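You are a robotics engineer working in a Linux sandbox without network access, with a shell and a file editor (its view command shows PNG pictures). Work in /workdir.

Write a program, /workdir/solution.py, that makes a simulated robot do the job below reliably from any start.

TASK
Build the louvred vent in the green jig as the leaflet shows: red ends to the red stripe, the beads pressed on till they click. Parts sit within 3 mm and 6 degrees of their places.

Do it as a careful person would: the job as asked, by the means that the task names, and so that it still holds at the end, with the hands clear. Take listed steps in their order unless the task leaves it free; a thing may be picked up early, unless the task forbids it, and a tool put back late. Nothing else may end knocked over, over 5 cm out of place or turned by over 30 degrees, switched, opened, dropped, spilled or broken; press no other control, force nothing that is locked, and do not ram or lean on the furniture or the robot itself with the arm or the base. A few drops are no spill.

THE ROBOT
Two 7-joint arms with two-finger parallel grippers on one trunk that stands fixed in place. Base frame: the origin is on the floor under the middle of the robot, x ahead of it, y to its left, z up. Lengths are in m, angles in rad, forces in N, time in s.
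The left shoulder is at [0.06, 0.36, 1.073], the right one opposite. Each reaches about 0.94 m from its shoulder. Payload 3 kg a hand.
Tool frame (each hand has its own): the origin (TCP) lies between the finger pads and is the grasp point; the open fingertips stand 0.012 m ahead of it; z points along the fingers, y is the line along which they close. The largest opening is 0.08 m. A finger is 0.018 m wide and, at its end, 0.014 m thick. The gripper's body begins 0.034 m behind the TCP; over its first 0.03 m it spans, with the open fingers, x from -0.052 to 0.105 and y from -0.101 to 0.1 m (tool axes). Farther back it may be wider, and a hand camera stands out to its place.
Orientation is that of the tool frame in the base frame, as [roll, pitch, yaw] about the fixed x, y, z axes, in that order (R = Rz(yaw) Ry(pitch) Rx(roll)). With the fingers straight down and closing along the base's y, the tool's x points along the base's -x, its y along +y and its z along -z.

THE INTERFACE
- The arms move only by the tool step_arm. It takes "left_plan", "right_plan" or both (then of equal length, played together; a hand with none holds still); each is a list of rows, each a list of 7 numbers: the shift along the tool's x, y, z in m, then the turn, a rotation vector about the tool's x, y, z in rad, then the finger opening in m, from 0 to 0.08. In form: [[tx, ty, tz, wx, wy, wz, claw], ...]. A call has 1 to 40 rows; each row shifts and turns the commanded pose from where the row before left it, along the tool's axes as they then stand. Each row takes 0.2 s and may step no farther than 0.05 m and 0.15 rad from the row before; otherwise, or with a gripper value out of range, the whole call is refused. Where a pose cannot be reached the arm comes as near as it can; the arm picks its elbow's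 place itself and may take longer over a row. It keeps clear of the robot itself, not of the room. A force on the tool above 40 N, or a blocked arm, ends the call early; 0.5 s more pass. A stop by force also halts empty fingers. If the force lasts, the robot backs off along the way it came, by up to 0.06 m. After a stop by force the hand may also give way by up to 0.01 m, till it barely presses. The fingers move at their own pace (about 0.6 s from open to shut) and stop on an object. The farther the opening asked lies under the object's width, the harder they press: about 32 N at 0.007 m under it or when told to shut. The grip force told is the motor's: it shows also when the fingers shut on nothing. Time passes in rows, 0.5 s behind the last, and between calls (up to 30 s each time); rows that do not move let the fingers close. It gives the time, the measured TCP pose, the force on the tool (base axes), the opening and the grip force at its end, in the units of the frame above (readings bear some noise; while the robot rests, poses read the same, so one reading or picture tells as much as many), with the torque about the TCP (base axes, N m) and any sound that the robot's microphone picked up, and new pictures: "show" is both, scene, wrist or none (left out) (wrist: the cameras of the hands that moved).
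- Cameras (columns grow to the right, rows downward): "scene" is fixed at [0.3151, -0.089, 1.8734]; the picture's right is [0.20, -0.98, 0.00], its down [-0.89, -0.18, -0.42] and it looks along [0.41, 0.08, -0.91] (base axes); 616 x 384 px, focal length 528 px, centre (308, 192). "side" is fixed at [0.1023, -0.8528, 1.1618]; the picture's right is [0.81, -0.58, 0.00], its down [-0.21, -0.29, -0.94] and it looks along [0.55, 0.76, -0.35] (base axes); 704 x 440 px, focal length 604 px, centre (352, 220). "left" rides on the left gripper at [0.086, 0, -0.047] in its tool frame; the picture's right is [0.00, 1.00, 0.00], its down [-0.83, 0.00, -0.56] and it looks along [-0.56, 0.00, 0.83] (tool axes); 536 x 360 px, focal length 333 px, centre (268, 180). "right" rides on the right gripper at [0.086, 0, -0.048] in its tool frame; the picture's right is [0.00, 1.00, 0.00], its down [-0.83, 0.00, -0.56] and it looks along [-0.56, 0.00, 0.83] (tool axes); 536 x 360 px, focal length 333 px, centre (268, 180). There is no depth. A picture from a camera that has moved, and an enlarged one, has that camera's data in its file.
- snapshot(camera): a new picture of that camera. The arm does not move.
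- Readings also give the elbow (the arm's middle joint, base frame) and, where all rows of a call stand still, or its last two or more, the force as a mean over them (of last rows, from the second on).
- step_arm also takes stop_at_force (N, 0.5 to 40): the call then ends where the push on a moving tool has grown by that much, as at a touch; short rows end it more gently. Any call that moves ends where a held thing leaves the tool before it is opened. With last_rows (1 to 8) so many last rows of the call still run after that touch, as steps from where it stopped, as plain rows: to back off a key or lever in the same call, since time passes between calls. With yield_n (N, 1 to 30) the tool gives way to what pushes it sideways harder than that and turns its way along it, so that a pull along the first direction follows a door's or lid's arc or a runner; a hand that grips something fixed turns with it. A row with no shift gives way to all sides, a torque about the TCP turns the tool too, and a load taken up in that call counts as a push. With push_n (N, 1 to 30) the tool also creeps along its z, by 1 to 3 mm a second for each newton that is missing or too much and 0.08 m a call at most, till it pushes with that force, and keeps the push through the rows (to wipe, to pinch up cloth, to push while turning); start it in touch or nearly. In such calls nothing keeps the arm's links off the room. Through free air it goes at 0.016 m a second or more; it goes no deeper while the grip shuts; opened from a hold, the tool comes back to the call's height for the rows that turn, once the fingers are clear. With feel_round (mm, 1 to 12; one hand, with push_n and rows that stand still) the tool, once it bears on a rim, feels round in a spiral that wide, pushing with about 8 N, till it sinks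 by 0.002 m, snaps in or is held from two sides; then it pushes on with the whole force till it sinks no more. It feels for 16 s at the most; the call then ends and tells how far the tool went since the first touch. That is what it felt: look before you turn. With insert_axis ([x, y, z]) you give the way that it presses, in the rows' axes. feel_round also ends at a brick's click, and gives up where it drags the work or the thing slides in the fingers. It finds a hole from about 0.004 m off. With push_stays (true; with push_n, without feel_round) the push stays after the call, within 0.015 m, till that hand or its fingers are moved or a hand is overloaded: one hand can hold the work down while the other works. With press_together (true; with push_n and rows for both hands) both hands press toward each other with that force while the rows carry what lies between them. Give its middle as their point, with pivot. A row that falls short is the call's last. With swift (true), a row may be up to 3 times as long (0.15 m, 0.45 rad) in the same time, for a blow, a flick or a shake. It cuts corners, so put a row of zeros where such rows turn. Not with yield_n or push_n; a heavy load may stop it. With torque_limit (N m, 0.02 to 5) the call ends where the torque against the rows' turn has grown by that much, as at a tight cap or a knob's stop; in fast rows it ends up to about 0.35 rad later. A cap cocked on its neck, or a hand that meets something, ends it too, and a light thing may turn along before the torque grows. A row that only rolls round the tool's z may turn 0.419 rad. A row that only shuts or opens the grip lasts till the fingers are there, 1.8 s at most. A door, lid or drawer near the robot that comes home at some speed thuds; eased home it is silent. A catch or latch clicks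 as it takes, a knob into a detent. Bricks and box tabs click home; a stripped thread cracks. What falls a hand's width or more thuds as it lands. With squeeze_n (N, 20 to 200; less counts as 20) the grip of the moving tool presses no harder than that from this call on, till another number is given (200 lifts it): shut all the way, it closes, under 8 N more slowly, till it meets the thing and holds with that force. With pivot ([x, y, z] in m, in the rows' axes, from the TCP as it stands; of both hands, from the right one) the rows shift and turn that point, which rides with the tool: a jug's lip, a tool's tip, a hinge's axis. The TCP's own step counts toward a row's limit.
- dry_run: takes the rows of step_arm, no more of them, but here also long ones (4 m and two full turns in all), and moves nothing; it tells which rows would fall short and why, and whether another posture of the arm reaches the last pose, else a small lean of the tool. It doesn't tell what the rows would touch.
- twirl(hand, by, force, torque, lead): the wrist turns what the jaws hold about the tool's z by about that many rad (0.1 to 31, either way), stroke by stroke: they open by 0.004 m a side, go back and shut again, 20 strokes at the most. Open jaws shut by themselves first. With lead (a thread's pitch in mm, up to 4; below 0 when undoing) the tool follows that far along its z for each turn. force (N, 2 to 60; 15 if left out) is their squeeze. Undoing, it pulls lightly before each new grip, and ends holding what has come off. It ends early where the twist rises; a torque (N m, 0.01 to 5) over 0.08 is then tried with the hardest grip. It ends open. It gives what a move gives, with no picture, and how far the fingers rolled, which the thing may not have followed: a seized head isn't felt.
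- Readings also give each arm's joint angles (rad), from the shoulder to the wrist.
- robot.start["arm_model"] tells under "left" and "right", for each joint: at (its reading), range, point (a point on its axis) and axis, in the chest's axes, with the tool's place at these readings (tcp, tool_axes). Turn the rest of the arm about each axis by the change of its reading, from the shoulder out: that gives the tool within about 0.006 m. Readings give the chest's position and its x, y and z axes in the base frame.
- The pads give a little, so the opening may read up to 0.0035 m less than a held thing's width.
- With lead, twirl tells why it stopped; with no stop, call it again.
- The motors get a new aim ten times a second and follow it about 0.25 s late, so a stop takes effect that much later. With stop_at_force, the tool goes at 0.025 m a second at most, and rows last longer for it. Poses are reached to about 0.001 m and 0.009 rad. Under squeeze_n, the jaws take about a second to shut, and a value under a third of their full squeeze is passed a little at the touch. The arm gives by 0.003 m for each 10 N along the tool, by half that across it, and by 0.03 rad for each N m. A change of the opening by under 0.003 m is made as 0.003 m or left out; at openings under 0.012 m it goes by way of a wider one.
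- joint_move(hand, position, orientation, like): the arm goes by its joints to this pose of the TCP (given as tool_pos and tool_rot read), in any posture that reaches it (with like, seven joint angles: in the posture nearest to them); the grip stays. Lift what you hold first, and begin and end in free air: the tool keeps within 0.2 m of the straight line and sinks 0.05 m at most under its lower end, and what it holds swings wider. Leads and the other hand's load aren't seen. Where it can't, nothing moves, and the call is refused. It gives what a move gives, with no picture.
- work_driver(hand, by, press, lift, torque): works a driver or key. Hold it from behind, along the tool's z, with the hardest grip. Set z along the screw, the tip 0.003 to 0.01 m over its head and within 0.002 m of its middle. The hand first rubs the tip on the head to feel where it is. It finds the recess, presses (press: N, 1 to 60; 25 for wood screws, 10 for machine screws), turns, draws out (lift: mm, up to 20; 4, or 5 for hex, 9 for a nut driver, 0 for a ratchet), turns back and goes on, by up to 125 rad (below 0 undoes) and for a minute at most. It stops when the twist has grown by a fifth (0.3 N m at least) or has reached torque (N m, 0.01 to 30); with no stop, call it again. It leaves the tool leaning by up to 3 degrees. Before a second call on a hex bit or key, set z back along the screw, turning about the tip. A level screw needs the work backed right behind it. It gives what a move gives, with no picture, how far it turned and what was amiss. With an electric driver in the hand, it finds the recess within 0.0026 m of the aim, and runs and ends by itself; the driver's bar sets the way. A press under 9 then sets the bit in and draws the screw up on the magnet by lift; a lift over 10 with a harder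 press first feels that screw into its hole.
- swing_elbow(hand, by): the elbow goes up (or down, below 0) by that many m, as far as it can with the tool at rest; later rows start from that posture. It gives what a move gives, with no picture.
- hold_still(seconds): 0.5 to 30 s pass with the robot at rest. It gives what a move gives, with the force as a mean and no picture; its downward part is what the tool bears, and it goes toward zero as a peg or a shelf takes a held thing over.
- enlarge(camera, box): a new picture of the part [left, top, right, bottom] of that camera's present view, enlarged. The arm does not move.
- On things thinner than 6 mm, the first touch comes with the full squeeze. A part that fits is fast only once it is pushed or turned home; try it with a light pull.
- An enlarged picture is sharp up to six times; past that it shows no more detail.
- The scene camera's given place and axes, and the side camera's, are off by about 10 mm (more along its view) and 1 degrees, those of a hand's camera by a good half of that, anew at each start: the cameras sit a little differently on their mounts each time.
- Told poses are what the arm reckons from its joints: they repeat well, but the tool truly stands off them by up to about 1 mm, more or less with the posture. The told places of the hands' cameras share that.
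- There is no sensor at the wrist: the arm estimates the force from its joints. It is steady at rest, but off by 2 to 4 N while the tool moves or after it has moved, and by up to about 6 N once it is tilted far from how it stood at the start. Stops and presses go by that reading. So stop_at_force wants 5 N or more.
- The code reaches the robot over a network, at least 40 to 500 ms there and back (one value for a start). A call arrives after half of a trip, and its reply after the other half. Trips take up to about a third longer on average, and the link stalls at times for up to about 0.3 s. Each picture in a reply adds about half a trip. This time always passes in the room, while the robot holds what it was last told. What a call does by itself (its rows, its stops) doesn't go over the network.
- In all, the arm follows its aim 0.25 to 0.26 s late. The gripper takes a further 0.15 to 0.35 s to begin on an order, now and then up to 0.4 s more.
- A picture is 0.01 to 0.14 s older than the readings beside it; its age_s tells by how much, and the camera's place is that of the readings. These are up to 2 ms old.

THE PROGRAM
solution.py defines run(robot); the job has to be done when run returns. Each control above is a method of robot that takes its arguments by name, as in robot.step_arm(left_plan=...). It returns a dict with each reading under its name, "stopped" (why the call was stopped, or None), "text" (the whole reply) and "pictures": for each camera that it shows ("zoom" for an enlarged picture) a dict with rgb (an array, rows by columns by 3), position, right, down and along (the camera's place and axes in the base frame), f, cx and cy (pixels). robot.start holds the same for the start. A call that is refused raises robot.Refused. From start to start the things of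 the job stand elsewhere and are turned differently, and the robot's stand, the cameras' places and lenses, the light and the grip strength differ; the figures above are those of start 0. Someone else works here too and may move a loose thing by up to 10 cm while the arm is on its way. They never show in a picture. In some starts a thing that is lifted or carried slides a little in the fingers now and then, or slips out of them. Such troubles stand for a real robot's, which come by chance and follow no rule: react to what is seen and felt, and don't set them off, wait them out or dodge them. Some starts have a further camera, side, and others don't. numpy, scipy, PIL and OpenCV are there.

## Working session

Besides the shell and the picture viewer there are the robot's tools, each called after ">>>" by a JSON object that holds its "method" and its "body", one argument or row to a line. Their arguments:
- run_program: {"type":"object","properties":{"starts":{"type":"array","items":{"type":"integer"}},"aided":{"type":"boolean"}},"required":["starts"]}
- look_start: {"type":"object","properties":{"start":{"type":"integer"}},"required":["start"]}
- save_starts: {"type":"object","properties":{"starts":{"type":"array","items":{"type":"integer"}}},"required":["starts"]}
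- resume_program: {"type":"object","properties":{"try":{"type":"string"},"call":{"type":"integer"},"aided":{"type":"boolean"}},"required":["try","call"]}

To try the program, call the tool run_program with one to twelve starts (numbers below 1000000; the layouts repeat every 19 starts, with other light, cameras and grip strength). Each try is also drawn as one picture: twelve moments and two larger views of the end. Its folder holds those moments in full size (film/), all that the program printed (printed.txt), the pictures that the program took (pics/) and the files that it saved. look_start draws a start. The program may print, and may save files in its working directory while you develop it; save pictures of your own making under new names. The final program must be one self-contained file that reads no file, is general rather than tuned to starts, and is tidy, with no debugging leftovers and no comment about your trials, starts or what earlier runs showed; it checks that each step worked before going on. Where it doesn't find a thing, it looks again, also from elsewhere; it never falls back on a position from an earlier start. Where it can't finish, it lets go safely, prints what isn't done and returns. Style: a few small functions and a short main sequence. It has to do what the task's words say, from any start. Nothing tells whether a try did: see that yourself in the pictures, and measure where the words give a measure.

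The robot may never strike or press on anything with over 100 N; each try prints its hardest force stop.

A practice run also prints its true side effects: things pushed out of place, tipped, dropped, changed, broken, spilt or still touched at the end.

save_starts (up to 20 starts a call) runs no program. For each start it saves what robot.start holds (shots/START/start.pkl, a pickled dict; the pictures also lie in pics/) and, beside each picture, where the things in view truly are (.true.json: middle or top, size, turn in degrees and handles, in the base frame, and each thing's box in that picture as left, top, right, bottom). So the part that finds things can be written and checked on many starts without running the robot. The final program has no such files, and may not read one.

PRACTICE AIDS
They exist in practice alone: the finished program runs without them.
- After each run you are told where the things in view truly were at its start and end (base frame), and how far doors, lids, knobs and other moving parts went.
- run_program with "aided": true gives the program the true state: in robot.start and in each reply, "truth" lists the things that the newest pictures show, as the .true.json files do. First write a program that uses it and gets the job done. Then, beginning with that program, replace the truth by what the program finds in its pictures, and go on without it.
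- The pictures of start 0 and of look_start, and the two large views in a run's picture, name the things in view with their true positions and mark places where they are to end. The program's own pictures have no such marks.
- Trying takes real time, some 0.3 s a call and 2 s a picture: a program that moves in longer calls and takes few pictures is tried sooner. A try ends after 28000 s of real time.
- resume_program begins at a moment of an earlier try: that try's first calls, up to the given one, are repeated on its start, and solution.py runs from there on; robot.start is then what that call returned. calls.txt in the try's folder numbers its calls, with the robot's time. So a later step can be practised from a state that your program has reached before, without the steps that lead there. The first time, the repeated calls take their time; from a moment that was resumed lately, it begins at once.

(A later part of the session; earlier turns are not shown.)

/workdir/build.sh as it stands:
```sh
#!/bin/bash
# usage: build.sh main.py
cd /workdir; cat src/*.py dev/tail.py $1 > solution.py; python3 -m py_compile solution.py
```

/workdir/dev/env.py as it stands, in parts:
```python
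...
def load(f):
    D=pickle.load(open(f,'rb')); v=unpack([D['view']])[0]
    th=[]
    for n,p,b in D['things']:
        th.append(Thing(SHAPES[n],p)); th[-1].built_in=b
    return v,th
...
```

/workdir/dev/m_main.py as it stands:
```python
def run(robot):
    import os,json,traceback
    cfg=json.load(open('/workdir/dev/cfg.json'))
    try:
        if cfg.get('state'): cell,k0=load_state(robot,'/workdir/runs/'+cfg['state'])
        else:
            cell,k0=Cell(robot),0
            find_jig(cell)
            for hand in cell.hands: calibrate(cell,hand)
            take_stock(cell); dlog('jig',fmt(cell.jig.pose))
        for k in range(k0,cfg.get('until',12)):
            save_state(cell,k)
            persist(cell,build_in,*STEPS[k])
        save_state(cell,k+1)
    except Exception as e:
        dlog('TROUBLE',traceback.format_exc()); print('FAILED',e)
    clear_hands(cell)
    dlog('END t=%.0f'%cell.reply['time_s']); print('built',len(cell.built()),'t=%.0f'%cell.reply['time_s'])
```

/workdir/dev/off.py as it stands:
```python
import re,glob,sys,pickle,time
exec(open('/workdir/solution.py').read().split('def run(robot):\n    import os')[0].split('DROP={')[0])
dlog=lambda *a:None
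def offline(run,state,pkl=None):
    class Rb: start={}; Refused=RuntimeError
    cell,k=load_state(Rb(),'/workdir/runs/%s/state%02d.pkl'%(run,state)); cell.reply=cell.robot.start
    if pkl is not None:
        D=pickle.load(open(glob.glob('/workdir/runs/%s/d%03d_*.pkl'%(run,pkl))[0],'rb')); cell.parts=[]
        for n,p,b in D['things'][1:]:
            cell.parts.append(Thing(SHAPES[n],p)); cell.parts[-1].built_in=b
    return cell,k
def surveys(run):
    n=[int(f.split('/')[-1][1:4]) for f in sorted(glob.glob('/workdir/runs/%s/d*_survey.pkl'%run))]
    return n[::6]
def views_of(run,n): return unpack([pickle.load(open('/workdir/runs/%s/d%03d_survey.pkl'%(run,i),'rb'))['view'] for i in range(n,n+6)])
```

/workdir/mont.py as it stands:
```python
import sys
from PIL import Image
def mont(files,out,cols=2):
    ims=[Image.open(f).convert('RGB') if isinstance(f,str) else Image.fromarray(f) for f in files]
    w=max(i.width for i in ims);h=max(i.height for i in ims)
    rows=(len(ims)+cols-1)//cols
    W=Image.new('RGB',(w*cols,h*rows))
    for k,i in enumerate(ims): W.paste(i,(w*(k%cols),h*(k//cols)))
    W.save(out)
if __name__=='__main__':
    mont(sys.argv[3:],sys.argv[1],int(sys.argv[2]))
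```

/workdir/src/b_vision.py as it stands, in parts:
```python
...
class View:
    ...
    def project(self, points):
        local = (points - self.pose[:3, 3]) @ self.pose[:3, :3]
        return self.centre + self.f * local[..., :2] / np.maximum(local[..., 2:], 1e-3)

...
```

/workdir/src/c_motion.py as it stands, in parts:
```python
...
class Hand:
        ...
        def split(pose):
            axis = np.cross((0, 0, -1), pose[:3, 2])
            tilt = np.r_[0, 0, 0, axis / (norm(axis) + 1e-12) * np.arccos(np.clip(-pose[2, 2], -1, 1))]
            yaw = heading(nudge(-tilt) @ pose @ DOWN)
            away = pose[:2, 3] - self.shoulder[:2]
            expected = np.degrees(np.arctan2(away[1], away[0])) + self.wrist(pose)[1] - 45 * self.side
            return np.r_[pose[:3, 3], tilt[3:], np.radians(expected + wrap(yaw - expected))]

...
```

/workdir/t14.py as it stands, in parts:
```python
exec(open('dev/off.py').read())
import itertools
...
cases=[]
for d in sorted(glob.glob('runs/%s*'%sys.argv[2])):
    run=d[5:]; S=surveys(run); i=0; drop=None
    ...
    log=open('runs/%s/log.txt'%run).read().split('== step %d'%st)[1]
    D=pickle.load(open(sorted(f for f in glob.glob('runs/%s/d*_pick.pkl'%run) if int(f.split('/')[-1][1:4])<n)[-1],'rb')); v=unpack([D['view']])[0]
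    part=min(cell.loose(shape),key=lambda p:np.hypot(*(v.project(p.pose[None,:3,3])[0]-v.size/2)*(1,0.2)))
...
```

>>> {"method": "run_program", "body": {
  "starts": [79,80,81,82,83,84]
}}

```text
start 79: the program ran to its end; ended at 1180 s after 515 calls; force stops 1, the hardest at 40 N; side effects: none; picture: runs/053_start79/film.png
truly, at the start (base frame, m): near stile middle [0.727, -0.265, 0.751], turned -16.0 degrees; far stile middle [0.685, -0.364, 0.751], turned 2.0 degrees; end rail middle [0.694, 0.416, 0.747], turned -103.0 degrees; end rail middle [0.915, 0.201, 0.747], turned -162.0 degrees; louvre slat middle [0.655, 0.355, 0.751], turned -90.0 degrees; louvre slat middle [0.655, 0.319, 0.751], turned -90.0 degrees; louvre slat middle [0.655, 0.283, 0.751], turned -90.0 degrees; louvre slat middle [0.655, 0.247, 0.751], turned -90.0 degrees; louvre slat middle [0.655, 0.211, 0.751], turned -90.0 degrees; louvre slat middle [0.655, 0.175, 0.751], turned -90.0 degrees; face bead middle [0.776, -0.457, 0.728], turned -6.0 degrees; face bead middle [0.742, -0.551, 0.728], turned 9.0 degrees
truly, at the end (base frame, m): near stile middle [0.622, -0.049, 0.761], turned -90.0 degrees; far stile middle [0.798, -0.049, 0.761], turned -90.0 degrees; end rail middle [0.71, 0.085, 0.757], turned -90.0 degrees; end rail middle [0.71, -0.183, 0.757], turned -90.0 degrees; louvre slat middle [0.709, 0.041, 0.76], turned -90.0 degrees; louvre slat middle [0.709, 0.005, 0.76], turned -90.0 degrees; louvre slat middle [0.711, -0.103, 0.76], turned 90.0 degrees; louvre slat middle [0.71, -0.031, 0.76], turned 90.0 degrees; louvre slat middle [0.71, -0.067, 0.76], turned -90.0 degrees; louvre slat middle [0.711, -0.139, 0.76], turned -90.0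 degrees; face bead middle [0.802, -0.049, 0.789], turned 90.0 degrees; face bead middle [0.618, -0.049, 0.789], turned 90.0 degrees
Trouble: the slat slipped out of the left hand.
Trouble: the left hand missed the slat.
Trouble: the bead slipped out of the right hand.
The vent is built.

start 80: the program ran to its end; ended at 822 s after 408 calls; force stops 0; side effects: none; picture: runs/053_start80/film.png
truly, at the start (base frame, m): near stile middle [0.772, -0.287, 0.751], turned 4.0 degrees; far stile middle [0.711, -0.42, 0.751], turned -3.0 degrees; end rail middle [0.855, 0.039, 0.747], turned 19.0 degrees; end rail middle [0.686, 0.411, 0.747], turned -144.0 degrees; louvre slat middle [0.655, 0.305, 0.751], turned -90.0 degrees; louvre slat middle [0.655, 0.269, 0.751], turned -90.0 degrees; louvre slat middle [0.655, 0.233, 0.751], turned -90.0 degrees; louvre slat middle [0.655, 0.197, 0.751], turned -90.0 degrees; louvre slat middle [0.655, 0.161, 0.751], turned -90.0 degrees; louvre slat middle [0.655, 0.125, 0.751], turned -90.0 degrees; face bead middle [0.751, -0.611, 0.728], turned -56.0 degrees; face bead middle [0.701, -0.357, 0.728], turned -176.0 degrees
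truly, at the end (base frame, m): near stile middle [0.622, -0.099, 0.761], turned -90.0 degrees; far stile middle [0.798, -0.099, 0.761], turned -90.0 degrees; end rail middle [0.71, -0.234, 0.757], turned -90.0 degrees; end rail middle [0.71, 0.034, 0.757], turned -90.0 degrees; louvre slat middle [0.71, -0.009, 0.76], turned -90.0 degrees; louvre slat middle [0.709, -0.045, 0.76], turned 90.0 degrees; louvre slat middle [0.71, -0.081, 0.76], turned -90.0 degrees; louvre slat middle [0.709, -0.117, 0.76], turned -90.0 degrees; louvre slat middle [0.71, -0.153, 0.76], turned -90.0 degrees; louvre slat middle [0.711, -0.189, 0.76], turned 90.0 degrees; face bead middle [0.618, -0.099, 0.789], turned 90.0 degrees; face bead middle [0.802, -0.099, 0.789], turned -90.0 degrees
The vent is built.

start 81: the program ran to its end; ended at 845 s after 397 calls; force stops 0; side effects: none; picture: runs/053_start81/film.png
truly, at the start (base frame, m): near stile middle [0.7, -0.295, 0.751], turned 1.0 degrees; far stile middle [0.69, -0.354, 0.751], turned 179.0 degrees; end rail middle [0.852, -0.008, 0.747], turned -1.0 degrees; end rail middle [0.856, 0.311, 0.747], turned 34.0 degrees; louvre slat middle [0.655, 0.355, 0.751], turned -90.0 degrees; louvre slat middle [0.655, 0.319, 0.751], turned -90.0 degrees; louvre slat middle [0.655, 0.283, 0.751], turned -90.0 degrees; louvre slat middle [0.655, 0.247, 0.751], turned -90.0 degrees; louvre slat middle [0.655, 0.211, 0.751], turned -90.0 degrees; louvre slat middle [0.655, 0.175, 0.751], turned -90.0 degrees; face bead middle [0.755, -0.414, 0.728], turned 5.0 degrees; face bead middle [0.716, -0.523, 0.728], turned -19.0 degrees
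truly, at the end (base frame, m): near stile middle [0.622, -0.049, 0.761], turned -90.0 degrees; far stile middle [0.798, -0.049, 0.761], turned -90.0 degrees; end rail middle [0.71, -0.184, 0.757], turned 90.0 degrees; end rail middle [0.71, 0.084, 0.757], turned 90.0 degrees; louvre slat middle [0.709, 0.041, 0.76], turned -90.0 degrees; louvre slat middle [0.709, 0.005, 0.76], turned -90.0 degrees; louvre slat middle [0.709, -0.031, 0.76], turned 90.0 degrees; louvre slat middle [0.709, -0.067, 0.76], turned 90.0 degrees; louvre slat middle [0.709, -0.103, 0.76], turned -90.0 degrees; louvre slat middle [0.71, -0.139, 0.76], turned -90.0 degrees; face bead middle [0.802, -0.049, 0.789], turned 90.0 degrees; face bead middle [0.618, -0.049, 0.789], turned 90.0 degrees
The vent is built.

start 82: the program ran to its end; ended at 1260 s after 555 calls; force stops 0; side effects: none; picture: runs/053_start82/film.png
truly, at the start (base frame, m): near stile middle [0.752, -0.338, 0.751], turned -178.0 degrees; far stile middle [0.689, -0.406, 0.751], turned -173.0 degrees; end rail middle [0.796, 0.234, 0.747], turned 179.0 degrees; end rail middle [0.896, 0.105, 0.747], turned -167.0 degrees; louvre slat middle [0.655, 0.255, 0.751], turned -90.0 degrees; louvre slat middle [0.655, 0.219, 0.751], turned -90.0 degrees; louvre slat middle [0.655, 0.183, 0.751], turned -90.0 degrees; louvre slat middle [0.655, 0.147, 0.751], turned -90.0 degrees; louvre slat middle [0.655, 0.111, 0.751], turned -90.0 degrees; louvre slat middle [0.655, 0.075, 0.751], turned -90.0 degrees; face bead middle [0.843, -0.504, 0.728], turned 3.0 degrees; face bead middle [0.769, -0.639, 0.728], turned -10.0 degrees
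truly, at the end (base frame, m): near stile middle [0.622, -0.15, 0.761], turned -90.0 degrees; far stile middle [0.798, -0.149, 0.761], turned -90.0 degrees; end rail middle [0.71, -0.016, 0.757], turned -90.0 degrees; end rail middle [0.71, -0.284, 0.757], turned 90.0 degrees; louvre slat middle [0.709, -0.059, 0.76], turned 90.0 degrees; louvre slat middle [0.709, -0.095, 0.76], turned -90.0 degrees; louvre slat middle [0.711, -0.131, 0.76], turned -90.0 degrees; louvre slat middle [0.71, -0.167, 0.76], turned -90.0 degrees; louvre slat middle [0.71, -0.203, 0.76], turned -90.0 degrees; louvre slat middle [0.71, -0.239, 0.76], turned -90.0 degrees; face bead middle [0.802, -0.149, 0.789], turned 90.0 degrees; face bead middle [0.618, -0.15, 0.789], turned 90.0 degrees
Trouble: the end rail slipped out of the left hand.
Trouble: the slat slipped out of the left hand.
Trouble: the slat is no longer where it was.
Trouble: the slat is no longer where it was.
Trouble: the slat is no longer where it was.
Trouble: the slat is no longer where it was.
The vent is built.

start 83: the program ran to its end; ended at 771 s after 393 calls; force stops 0; side effects: none; picture: runs/053_start83/film.png
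truly, at the start (base frame, m): near stile middle [0.568, -0.248, 0.751], turned 99.0 degrees; far stile middle [0.857, -0.339, 0.751], turned 174.0 degrees; end rail middle [0.884, 0.392, 0.747], turned -118.0 degrees; end rail middle [0.837, 0.145, 0.747], turned -1.0 degrees; louvre slat middle [0.655, 0.355, 0.751], turned -90.0 degrees; louvre slat middle [0.655, 0.319, 0.751], turned -90.0 degrees; louvre slat middle [0.655, 0.283, 0.751], turned -90.0 degrees; louvre slat middle [0.655, 0.247, 0.751], turned -90.0 degrees; louvre slat middle [0.655, 0.211, 0.751], turned -90.0 degrees; louvre slat middle [0.655, 0.175, 0.751], turned -90.0 degrees; face bead middle [0.821, -0.413, 0.728], turned -177.0 degrees; face bead middle [0.828, -0.483, 0.728], turned -2.0 degrees
truly, at the end (base frame, m): near stile middle [0.622, -0.05, 0.761], turned -90.0 degrees; far stile middle [0.798, -0.049, 0.761], turned -90.0 degrees; end rail middle [0.71, -0.184, 0.757], turned -90.0 degrees; end rail middle [0.71, 0.084, 0.757], turned 90.0 degrees; louvre slat middle [0.709, 0.041, 0.76], turned -90.0 degrees; louvre slat middle [0.709, 0.005, 0.76], turned -90.0 degrees; louvre slat middle [0.709, -0.031, 0.76], turned 90.0 degrees; louvre slat middle [0.709, -0.067, 0.76], turned 90.0 degrees; louvre slat middle [0.709, -0.103, 0.76], turned -90.0 degrees; louvre slat middle [0.709, -0.139, 0.76], turned -90.0 degrees; face bead middle [0.802, -0.049, 0.789], turned -90.0 degrees; face bead middle [0.618, -0.05, 0.789], turned 90.0 degrees
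The vent is built.

start 84: the program ran to its end; ended at 1069 s after 459 calls; force stops 0; side effects: none; picture: runs/053_start84/film.png
truly, at the start (base frame, m): near stile middle [0.834, -0.202, 0.751], turned -169.0 degrees; far stile middle [0.865, -0.287, 0.751], turned 173.0 degrees; end rail middle [0.916, 0.205, 0.747], turned 141.0 degrees; end rail middle [0.834, 0.376, 0.747], turned -119.0 degrees; louvre slat middle [0.655, 0.405, 0.751], turned -90.0 degrees; louvre slat middle [0.655, 0.369, 0.751], turned -90.0 degrees; louvre slat middle [0.655, 0.333, 0.751], turned -90.0 degrees; louvre slat middle [0.655, 0.297, 0.751], turned -90.0 degrees; louvre slat middle [0.655, 0.261, 0.751], turned -90.0 degrees; louvre slat middle [0.655, 0.225, 0.751], turned -90.0 degrees; face bead middle [0.765, -0.364, 0.728], turned 2.0 degrees; face bead middle [0.806, -0.481, 0.728], turned -176.0 degrees
truly, at the end (base frame, m): near stile middle [0.622, 0.001, 0.761], turned -90.0 degrees; far stile middle [0.798, 0.0, 0.761], turned -90.0 degrees; end rail middle [0.71, -0.134, 0.757], turned 90.0 degrees; end rail middle [0.71, 0.134, 0.757], turned -90.0 degrees; louvre slat middle [0.71, 0.091, 0.76], turned -90.0 degrees; louvre slat middle [0.711, 0.055, 0.76], turned -90.0 degrees; louvre slat middle [0.71, 0.019, 0.76], turned -90.0 degrees; louvre slat middle [0.71, -0.017, 0.76], turned -90.0 degrees; louvre slat middle [0.71, -0.053, 0.76], turned 90.0 degrees; louvre slat middle [0.71, -0.089, 0.76], turned -90.0 degrees; face bead middle [0.802, 0.0, 0.789], turned 90.0 degrees; face bead middle [0.618, 0.001, 0.789], turned -90.0 degrees
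Trouble: the near stile does not go in.
Trouble: the end rail slipped out of the left hand.
The vent is built.
```

```bash
cd /workdir; cp -r src src_053; cp solution.py final_053.py; ./build.sh dev/m_main.py; grep -n 'DROP\|parts \|== step\|TROUBLE' runs/052_start73/log.txt | cut -c1-200 | head -40; ls runs/052_start73 | grep pkl | tr '\n' ' '
```

```text
1:[48] parts 12 [] gone 0
3:[48] == step 0 t=95
13:[71] == step 1 t=140
17:[80] TROUBLE the near stile slipped out of the right hand
18:[100] parts 12 [('bead', '[816.9 -502.9 728.4 | 0.02 -0.10 168.82]'), ('bead', '[777.5 -383.9 728.4 | -0.03 0.05 3.88]'), ('end rail', '[838.3 317.6 746.9 | -0.07 -0.01 71.26]'), ('end rail', '[914
19:[100] TROUBLE no near stile is in sight and in reach
20:[119] parts 12 [('bead', '[816.8 -503.2 728.4 | -0.00 -0.12 168.86]'), ('bead', '[777.4 -384.2 728.4 | -0.02 0.07 3.83]'), ('end rail', '[838.3 317.5 746.9 | -0.10 -0.06 71.13]'), ('end rail', '[91
21:[119] TROUBLE no near stile is in sight and in reach
22:[136] parts 12 [('bead', '[817.3 -502.5 728.4 | -0.00 -0.13 168.85]'), ('bead', '[777.6 -384.0 728.4 | -0.03 0.09 3.81]'), ('end rail', '[838.0 317.7 746.9 | -0.12 -0.02 70.90]'), ('end rail', '[91
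23:[136] TROUBLE no near stile is in sight and in reach
24:[153] parts 12 [('bead', '[817.1 -503.1 728.4 | 0.01 -0.15 168.81]'), ('bead', '[777.6 -384.3 728.4 | -0.03 0.07 3.84]'), ('end rail', '[838.3 317.5 746.9 | -0.15 -0.04 71.23]'), ('end rail', '[914
25:[153] TROUBLE no near stile is in sight and in reach
26:[172] parts 12 [('bead', '[817.1 -503.1 728.4 | -0.00 -0.16 168.86]'), ('bead', '[777.6 -384.1 728.4 | -0.02 0.05 3.81]'), ('end rail', '[838.3 317.1 746.9 | -0.17 -0.07 71.19]'), ('end rail', '[91
27:[172] TROUBLE no near stile is in sight and in reach
28:[172] TROUBLE Traceback (most recent call last):
d001_pick.pkl d002_measure.pkl d003_sight.pkl d004_sight.pkl d005_inspect.pkl d006_pick.pkl d007_survey.pkl d008_survey.pkl d009_survey.pkl d010_survey.pkl d011_survey.pkl d012_survey.pkl d013_survey.pkl d014_survey.pkl d015_survey.pkl d016_survey.pkl d017_survey.pkl d018_survey.pkl d019_survey.pkl d020_survey.pkl d021_survey.pkl d022_survey.pkl d023_survey.pkl d024_survey.pkl d025_survey.pkl d026_survey.pkl d027_survey.pkl d028_survey.pkl d029_survey.pkl d030_survey.pkl d031_survey.pkl d032_survey.pkl d033_survey.pkl d034_survey.pkl d035_survey.pkl d036_survey.pkl state00.pkl state01.pkl 
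```

View /workdir/runs/053_start82/film.png

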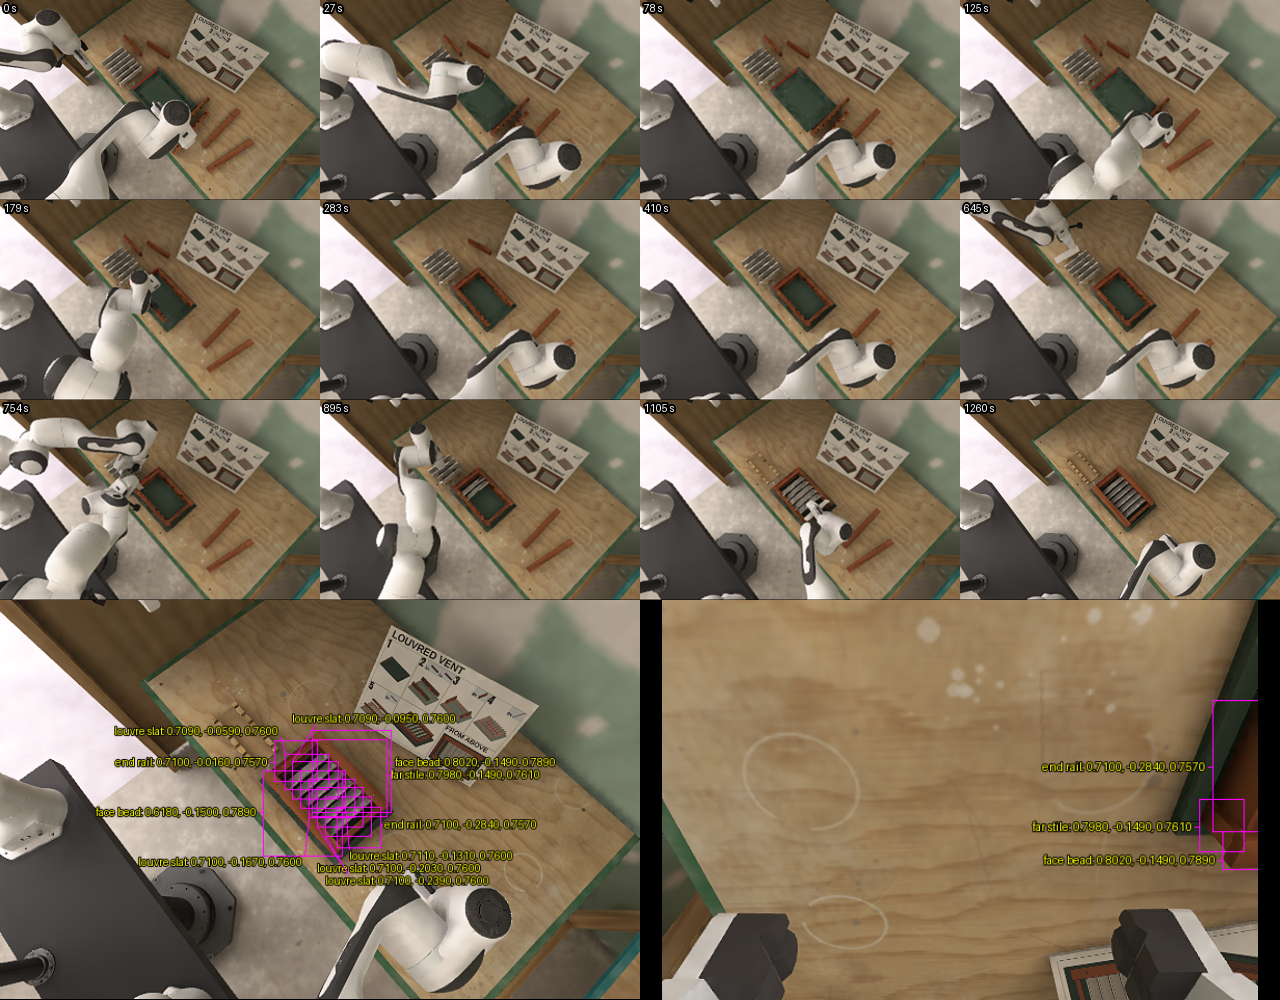

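```bash
cd /workdir; python3 - <<'E'
s=open('t14.py').read()
s=s.replace("    D=pickle.load(open(sorted(f for f in glob.glob('runs/%s/d*_pick.pkl'%run) if int(f.split('/')[-1][1:4])<n)[-1],'rb'))","    D=pickle.load(open(sorted(f for f in glob.glob('runs/%s/d*_pick.pkl'%run) if int(f.split('/')[-1][1:4])<n)[-1],'rb'))")
open('t14.py','w').write(s)
E
for r in 67 72 74 75 76 77 78; do echo == $r; grep -n 'DROP\|parts \|== step\|TROUBLE\| pick ' runs/052_start$r/log.txt | cut -c1-90 | awk '{ if ($0 ~ /== step/) last=$0; else { if(last!="") print last; last=""; print } }' | grep -A12 -B2 DROP | head -40;  ls runs/052_start$r | grep pkl | grep -v state | sed 's/.pkl//' | awk -F_ '{ if ($2!=p) printf "%s ", $0; p=$2 }' | cut -c1-200; echo; done 2>&1 | head -150
```

```text
== 67
13:[69] == step 1 t=156
14:[69] pick right near stile -25/0/+/17 skew 0 open 50
16:[78] DROP right [619.0 0.6 830.8 | 179.98 0.06 -89.90]
17:[78] TROUBLE the near stile slipped out of the right hand
18:[99] parts 11 [('bead', '[735.8 -495.7 727.9 | -0.00 -0.04 4.41]'), ('bead', '[766.2 -4
19:[113] parts 11 [('bead', '[735.9 -496.0 727.9 | 0.01 -0.10 4.46]'), ('bead', '[766.4 -4
20:[129] parts 11 [('bead', '[735.6 -495.0 727.9 | 0.00 -0.09 4.49]'), ('bead', '[766.0 -4
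21:[129] TROUBLE no near stile is in sight and in reach
22:[147] parts 11 [('bead', '[735.8 -496.0 727.9 | 0.02 -0.14 4.45]'), ('bead', '[766.4 -4
23:[163] parts 11 [('bead', '[735.4 -495.1 727.9 | 0.01 -0.12 4.51]'), ('bead', '[765.9 -4
24:[177] parts 11 [('bead', '[735.6 -495.7 727.9 | -0.00 -0.14 4.44]'), ('bead', '[765.9 -
25:[177] TROUBLE no near stile is in sight and in reach
26:[196] parts 11 [('bead', '[735.6 -495.1 727.9 | -0.02 -0.11 4.51]'), ('bead', '[766.1 -
27:[211] parts 11 [('bead', '[735.9 -495.5 727.9 | -0.03 -0.12 4.44]'), ('bead', '[766.1 -
28:[225] parts 11 [('bead', '[736.0 -495.9 727.9 | -0.02 -0.15 4.46]'), ('bead', '[766.5 -
d001_pick d002_measure d003_sight d005_inspect d006_pick d007_survey 

== 72
3:[46] == step 0 t=97
4:[46] pick right far stile 12/20/-/19 skew 0 open 50
6:[55] DROP right [799.9 -186.4 833.4 | -179.91 -20.11 89.73]
7:[55] TROUBLE the far stile slipped out of the right hand
8:[77] parts 11 [('near stile', '[764.3 -394.4 747.0 | -0.09 0.03 167.33]'), ('bead', '[72
9:[93] parts 12 [('near stile', '[764.2 -394.3 747.0 | -0.20 -0.01 167.36]'), ('bead', '[7
10:[93] pick right far stile 38/0/+/-0 skew 0 open 78
22:[119] TROUBLE the left hand falls short
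24:[145] parts 12 [('near stile', '[764.4 -394.0 747.0 | -0.31 0.00 167.36]'), ('bead', '[
25:[145] TROUBLE no far stile is in sight and in reach
26:[163] parts 12 [('near stile', '[764.4 -394.1 747.0 | -0.25 -0.02 167.41]'), ('bead', '
27:[163] TROUBLE no far stile is in sight and in reach
28:[180] parts 12 [('near stile', '[764.3 -394.1 747.0 | -0.36 -0.04 167.36]'), ('bead', '
29:[180] TROUBLE no far stile is in sight and in reach
30:[199] parts 12 [('near stile', '[764.3 -394.2 747.0 | -0.41 -0.05 167.35]'), ('bead', '
d001_pick d002_survey d014_pick d015_examine d016_survey 

== 74
65:[214] == step 6 t=413
66:[214] pick left slat -25/0/-/16 skew 0 open 18
70:[228] DROP left [684.8 24.1 817.8 | 144.73 1.72 179.11]
71:[228] TROUBLE the slat slipped out of the left hand
72:[248] parts 12 [('bead', '[835.8 -445.8 727.3 | 0.03 -0.08 162.52]'), ('bead', '[812.5 
74:[252] pick left slat 75/0/+/-0 skew 0 open 75
90:[303] == step 7 t=591
91:[303] pick left slat -38/0/-/20 skew 0 open 26
102:[334] == step 8 t=656
103:[334] pick left slat -38/-10/-/22 skew 0 open 26
116:[368] == step 9 t=724
117:[368] pick left slat -62/-10/-/22 skew 0 open 34
120:[382] DROP left [648.1 -92.5 828.6 | 144.27 8.48 174.29]
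121:[382] TROUBLE the slat slipped out of the left hand
122:[402] parts 12 [('bead', '[836.0 -446.0 727.3 | 0.03 -0.08 162.51]'), ('bead', '[812.8
124:[406] pick left slat 50/0/+/-0 skew 0 open 75
136:[432] TROUBLE the right hand falls short
138:[460] parts 12 [('bead', '[836.0 -445.9 727.3 | 0.00 -0.10 162.56]'), ('bead', '[812.9
139:[460] pick left slat 62/0/+/-0 skew 0 open 75
151:[486] TROUBLE the right hand falls short
153:[515] parts 12 [('bead', '[836.6 -445.8 727.3 | 0.03 -0.14 162.54]'), ('bead', '[813.2
154:[515] pick left slat 62/0/+/-0 skew 0 open 75
167:[543] TROUBLE the right hand falls short
169:[571] parts 12 [('bead', '[836.2 -446.0 727.3 | 0.03 -0.13 162.49]'), ('bead', '[812.9
170:[571] pick left slat 62/0/+/-0 skew 0 open 75
d001_survey d007_pick d008_measure d009_sight d011_inspect d012_pick d013_examine d014_measure d015_sight d017_inspect d018_pick d019_measure d020_sight d022_inspect d023_pick d024_measure d025_sight 

== 75
79:[243] == step 7 t=550
80:[243] pick left slat -38/0/-/20 skew 0 open 26
82:[254] DROP left [672.9 -29.1 858.0 | 145.02 0.29 -179.97]
83:[254] TROUBLE the slat slipped out of the left hand
84:[275] parts 11 [('bead', '[721.2 -391.2 729.3 | 0.01 -0.03 174.32]'), ('bead', '[740.8 
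85:[290] parts 11 [('bead', '[721.7 -391.3 729.3 | -0.00 -0.01 174.37]'), ('bead', '[741.3
86:[306] parts 11 [('bead', '[720.9 -390.8 729.3 | 0.00 -0.02 174.32]'), ('bead', '[740.6 
87:[306] pick left slat -38/0/-/20 skew 0 open 26
98:[334] TROUBLE the slat is not in its place
99:[353] parts 10 [('bead', '[721.8 -391.5 729.3 | -0.02 0.02 174.36]'), ('bead', '[741.5 
100:[367] parts 11 [('bead', '[721.0 -391.0 729.3 | -0.01 0.00 174.32]'), ('bead', '[740.7
101:[381] parts 11 [('bead', '[721.3 -391.3 729.3 | -0.00 -0.09 174.40]'), ('bead', '[741.
103:[385] pick left slat 75/0/+/0 skew 0 open 59
115:[410] TROUBLE the right hand falls short
117:[438] parts 12 [('bead', '[721.1 -390.8 729.3 | 0.01 -0.11 174.29]'), ('bead', '[740.8
d001_pick d002_measure d004_sight d006_inspect d007_pick d008_measure d009_sight d011_inspect d012_pick d013_measure d014_sight d016_inspect d017_pick d018_examine d019_measure d020_sight d022_inspect

== 76
60:[196] == step 4 t=452
61:[196] pick left slat -12/0/-/16 skew 0 open 18
64:[209] DROP left [696.5 88.8 823.5 | 140.60 0.00 -179.97]
65:[209] TROUBLE the slat slipped out of the left hand
66:[229] parts 12 [('bead', '[720.0 -322.5 728.8 | -0.00 -0.01 -0.08]'), ('bead', '[787.8 
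68:[233] pick left slat -50/0/-/-0 skew 0 open 75
86:[297] == step 5 t=704
87:[297] pick left slat -25/0/-/16 skew 0 open 18
96:[323] == step 6 t=758
97:[323] pick left slat -25/0/-/16 skew 0 open 18
110:[357] == step 7 t=838
111:[357] pick left slat -38/0/-/20 skew 0 open 26
113:[368] DROP left [672.3 -30.1 857.7 | 145.07 -0.11 179.79]
114:[368] TROUBLE the slat slipped out of the left hand
115:[388] parts 11 [('bead', '[720.2 -322.6 728.8 | -0.01 0.04 -0.03]'), ('bead', '[788.0 
116:[402] parts 11 [('bead', '[720.3 -322.9 728.8 | -0.00 0.03 -0.05]'), ('bead', '[788.1 
117:[417] parts 11 [('bead', '[720.4 -322.3 728.8 | -0.02 -0.03 -0.08]'), ('bead', '[788.3
118:[417] pick left slat -38/0/-/20 skew 0 open 26
131:[453] == step 8 t=1093
132:[453] pick left slat -38/-10/-/22 skew 0 open 34
145:[485] == step 9 t=1172
146:[485] TROUBLE no slat is in sight and in reach
147:[506] parts 11 [('bead', '[720.2 -322.5 728.8 | -0.02 -0.00 -0.08]'), ('bead', '[788.0
148:[520] parts 11 [('bead', '[720.2 -322.7 728.8 | -0.02 -0.00 -0.05]'), ('bead', '[788.0
149:[534] parts 11 [('bead', '[720.2 -322.2 728.8 | -0.02 -0.01 -0.11]'), ('bead', '[788.3
d001_pick d002_measure d004_sight d006_examine d007_measure d008_sight d010_inspect d011_pick d012_measure d013_sight d015_inspect d016_pick d017_measure d018_sight d020_inspect d021_pick d022_examine

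== 77
53:[169] == step 5 t=369
54:[169] pick left slat -25/-10/-/22 skew 0 open 26
56:[179] DROP left [686.9 81.5 857.2 | 150.40 8.19 175.78]
57:[179] TROUBLE the slat slipped out of the left hand
58:[201] parts 11 [('bead', '[699.3 -483.7 728.2 | 0.00 0.09 2.27]'), ('bead', '[753.2 -36
59:[217] parts 12 [('bead', '[699.4 -484.7 728.2 | 0.02 0.07 2.44]'), ('bead', '[753.4 -36
60:[217] pick left slat -25/-10/-/22 skew 0 open 26
69:[242] == step 6 t=537
70:[242] pick left slat -50/0/-/16 skew 0 open 14
72:[251] DROP left [662.8 -39.7 853.4 | 145.02 0.29 -179.28]
73:[251] TROUBLE the slat slipped out of the left hand
74:[272] parts 11 [('bead', '[699.4 -483.8 728.2 | 0.02 0.11 2.26]'), ('bead', '[753.3 -36
75:[287] parts 12 [('bead', '[699.4 -484.5 728.2 | 0.03 0.09 2.44]'), ('bead', '[753.4 -36
76:[287] pick left slat 50/0/+/16 skew 0 open 34
89:[317] == step 7 t=728
90:[317] pick right slat -25/-10/-/27 skew 0 open 34
107:[362] == step 8 t=821
108:[362] pick left slat -75/0/-/-0 skew 0 open 75
110:[366] TROUBLE the slat is no longer where it was
111:[386] parts 12 [('bead', '[699.5 -483.7 728.2 | 0.03 0.10 2.17]'), ('bead', '[753.5 -3
112:[386] pick left slat 75/0/+/0 skew 0 open 75
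114:[388] TROUBLE the slat is no longer where it was
d001_pick d002_measure d003_sight d005_inspect d006_pick d007_measure d008_sight d010_inspect d011_pick d012_measure d013_sight d015_inspect d016_pick d017_measure d018_sight d020_inspect d021_pick d0

== 78
30:[111] == step 2 t=213
31:[111] pick left end rail 25/0/+/17 skew 0 open 44
33:[123] DROP left [714.2 6.7 874.3 | 179.79 -0.11 173.78]
34:[123] TROUBLE the end rail slipped out of the left hand
35:[143] parts 12 [('bead', '[696.2 -647.7 728.3 | 0.01 -0.05 176.97]'), ('bead', '[729.5 
36:[143] pick left end rail 38/10/+/-0 skew 10 open 80
40:[159] TROUBLE the end rail slipped out of the left hand
41:[179] parts 11 [('bead', '[696.2 -647.9 728.3 | 0.01 -0.03 177.06]'), ('bead', '[729.6 
42:[194] parts 12 [('bead', '[696.3 -647.5 728.3 | 0.01 -0.05 177.02]'), ('bead', '[729.6 
44:[198] pick right end rail -62/-10/-/0 skew 0 open 78
48:[216] TROUBLE the end rail slipped out of the right hand
50:[241] parts 12 [('bead', '[696.2 -647.6 728.3 | 0.01 -0.06 177.01]'), ('bead', '[729.4 
51:[241] pick right end rail -38/-10/-/0 skew 0 open 62
63:[286] == step 3 t=561
```

```bash
cd /workdir; cat show.sh; cat > t15.py <<'E'
exec(open('dev/off.py').read())
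# montage of raw crops around the drop for each drop's first survey
tiles=[]
for d in sorted(glob.glob('runs/%s*'%sys.argv[1])):
    run=d[5:]; S=surveys(run); i=0; drop=None; first=True
    for l in open(d+'/log.txt'):
        if '== step' in l: st=int(l.split('step')[1].split()[0])
        if 'DROP' in l: drop=np.array([float(x)/1000 for x in l.split('[')[2].split()[:3]])
        if '] parts ' in l:
            if first: first=False; continue
            if drop is not None:
                vs=views_of(run,S[i]); P=np.r_[drop[:2],0.76][None]
                v=min(vs,key=lambda v:norm(v.project(P)[0]-v.size/2)); c=v.project(P)[0]
                im=cv2.getRectSubPix(v.rgb,(240,200),tuple(map(float,c))); im=cv2.resize(im,None,fx=1.6,fy=1.6,interpolation=cv2.INTER_CUBIC)
                cv2.putText(im,'%s st%d n%d'%(run[-2:],st,S[i]),(4,14),0,0.5,(255,255,0),1); tiles.append(im); drop=None
            i+=1
while len(tiles)%4: tiles.append(0*tiles[0])
cv2.imwrite('t_a.png',np.vstack([np.hstack(tiles[i:i+4]) for i in range(0,len(tiles),4)])[...,::-1])
E
python3 t15.py 052; python3 -c "
import cv2; print(cv2.__version__, hasattr(cv2,'createLineSegmentDetector')); print(cv2.createLineSegmentDetector())"
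```

```text
#!/bin/bash
# usage: show.sh run cols scale n1 n2 ...
r=$1; c=$2; sc=$3; shift 3; F=""
for n in "$@"; do F="$F $(ls /workdir/runs/$r/d$(printf %03d $n)_*.jpg)"; done
python3 /workdir/mont.py /workdir/t_a.png $c $F
python3 -c "
from PIL import Image
i=Image.open('/workdir/t_a.png'); i.resize((int(i.width*$sc),int(i.height*$sc)),Image.LANCZOS).save('/workdir/t_a.png')"
4.12.0 True
< cv2.LineSegmentDetector 0x7fb7ffc58bf0>
```

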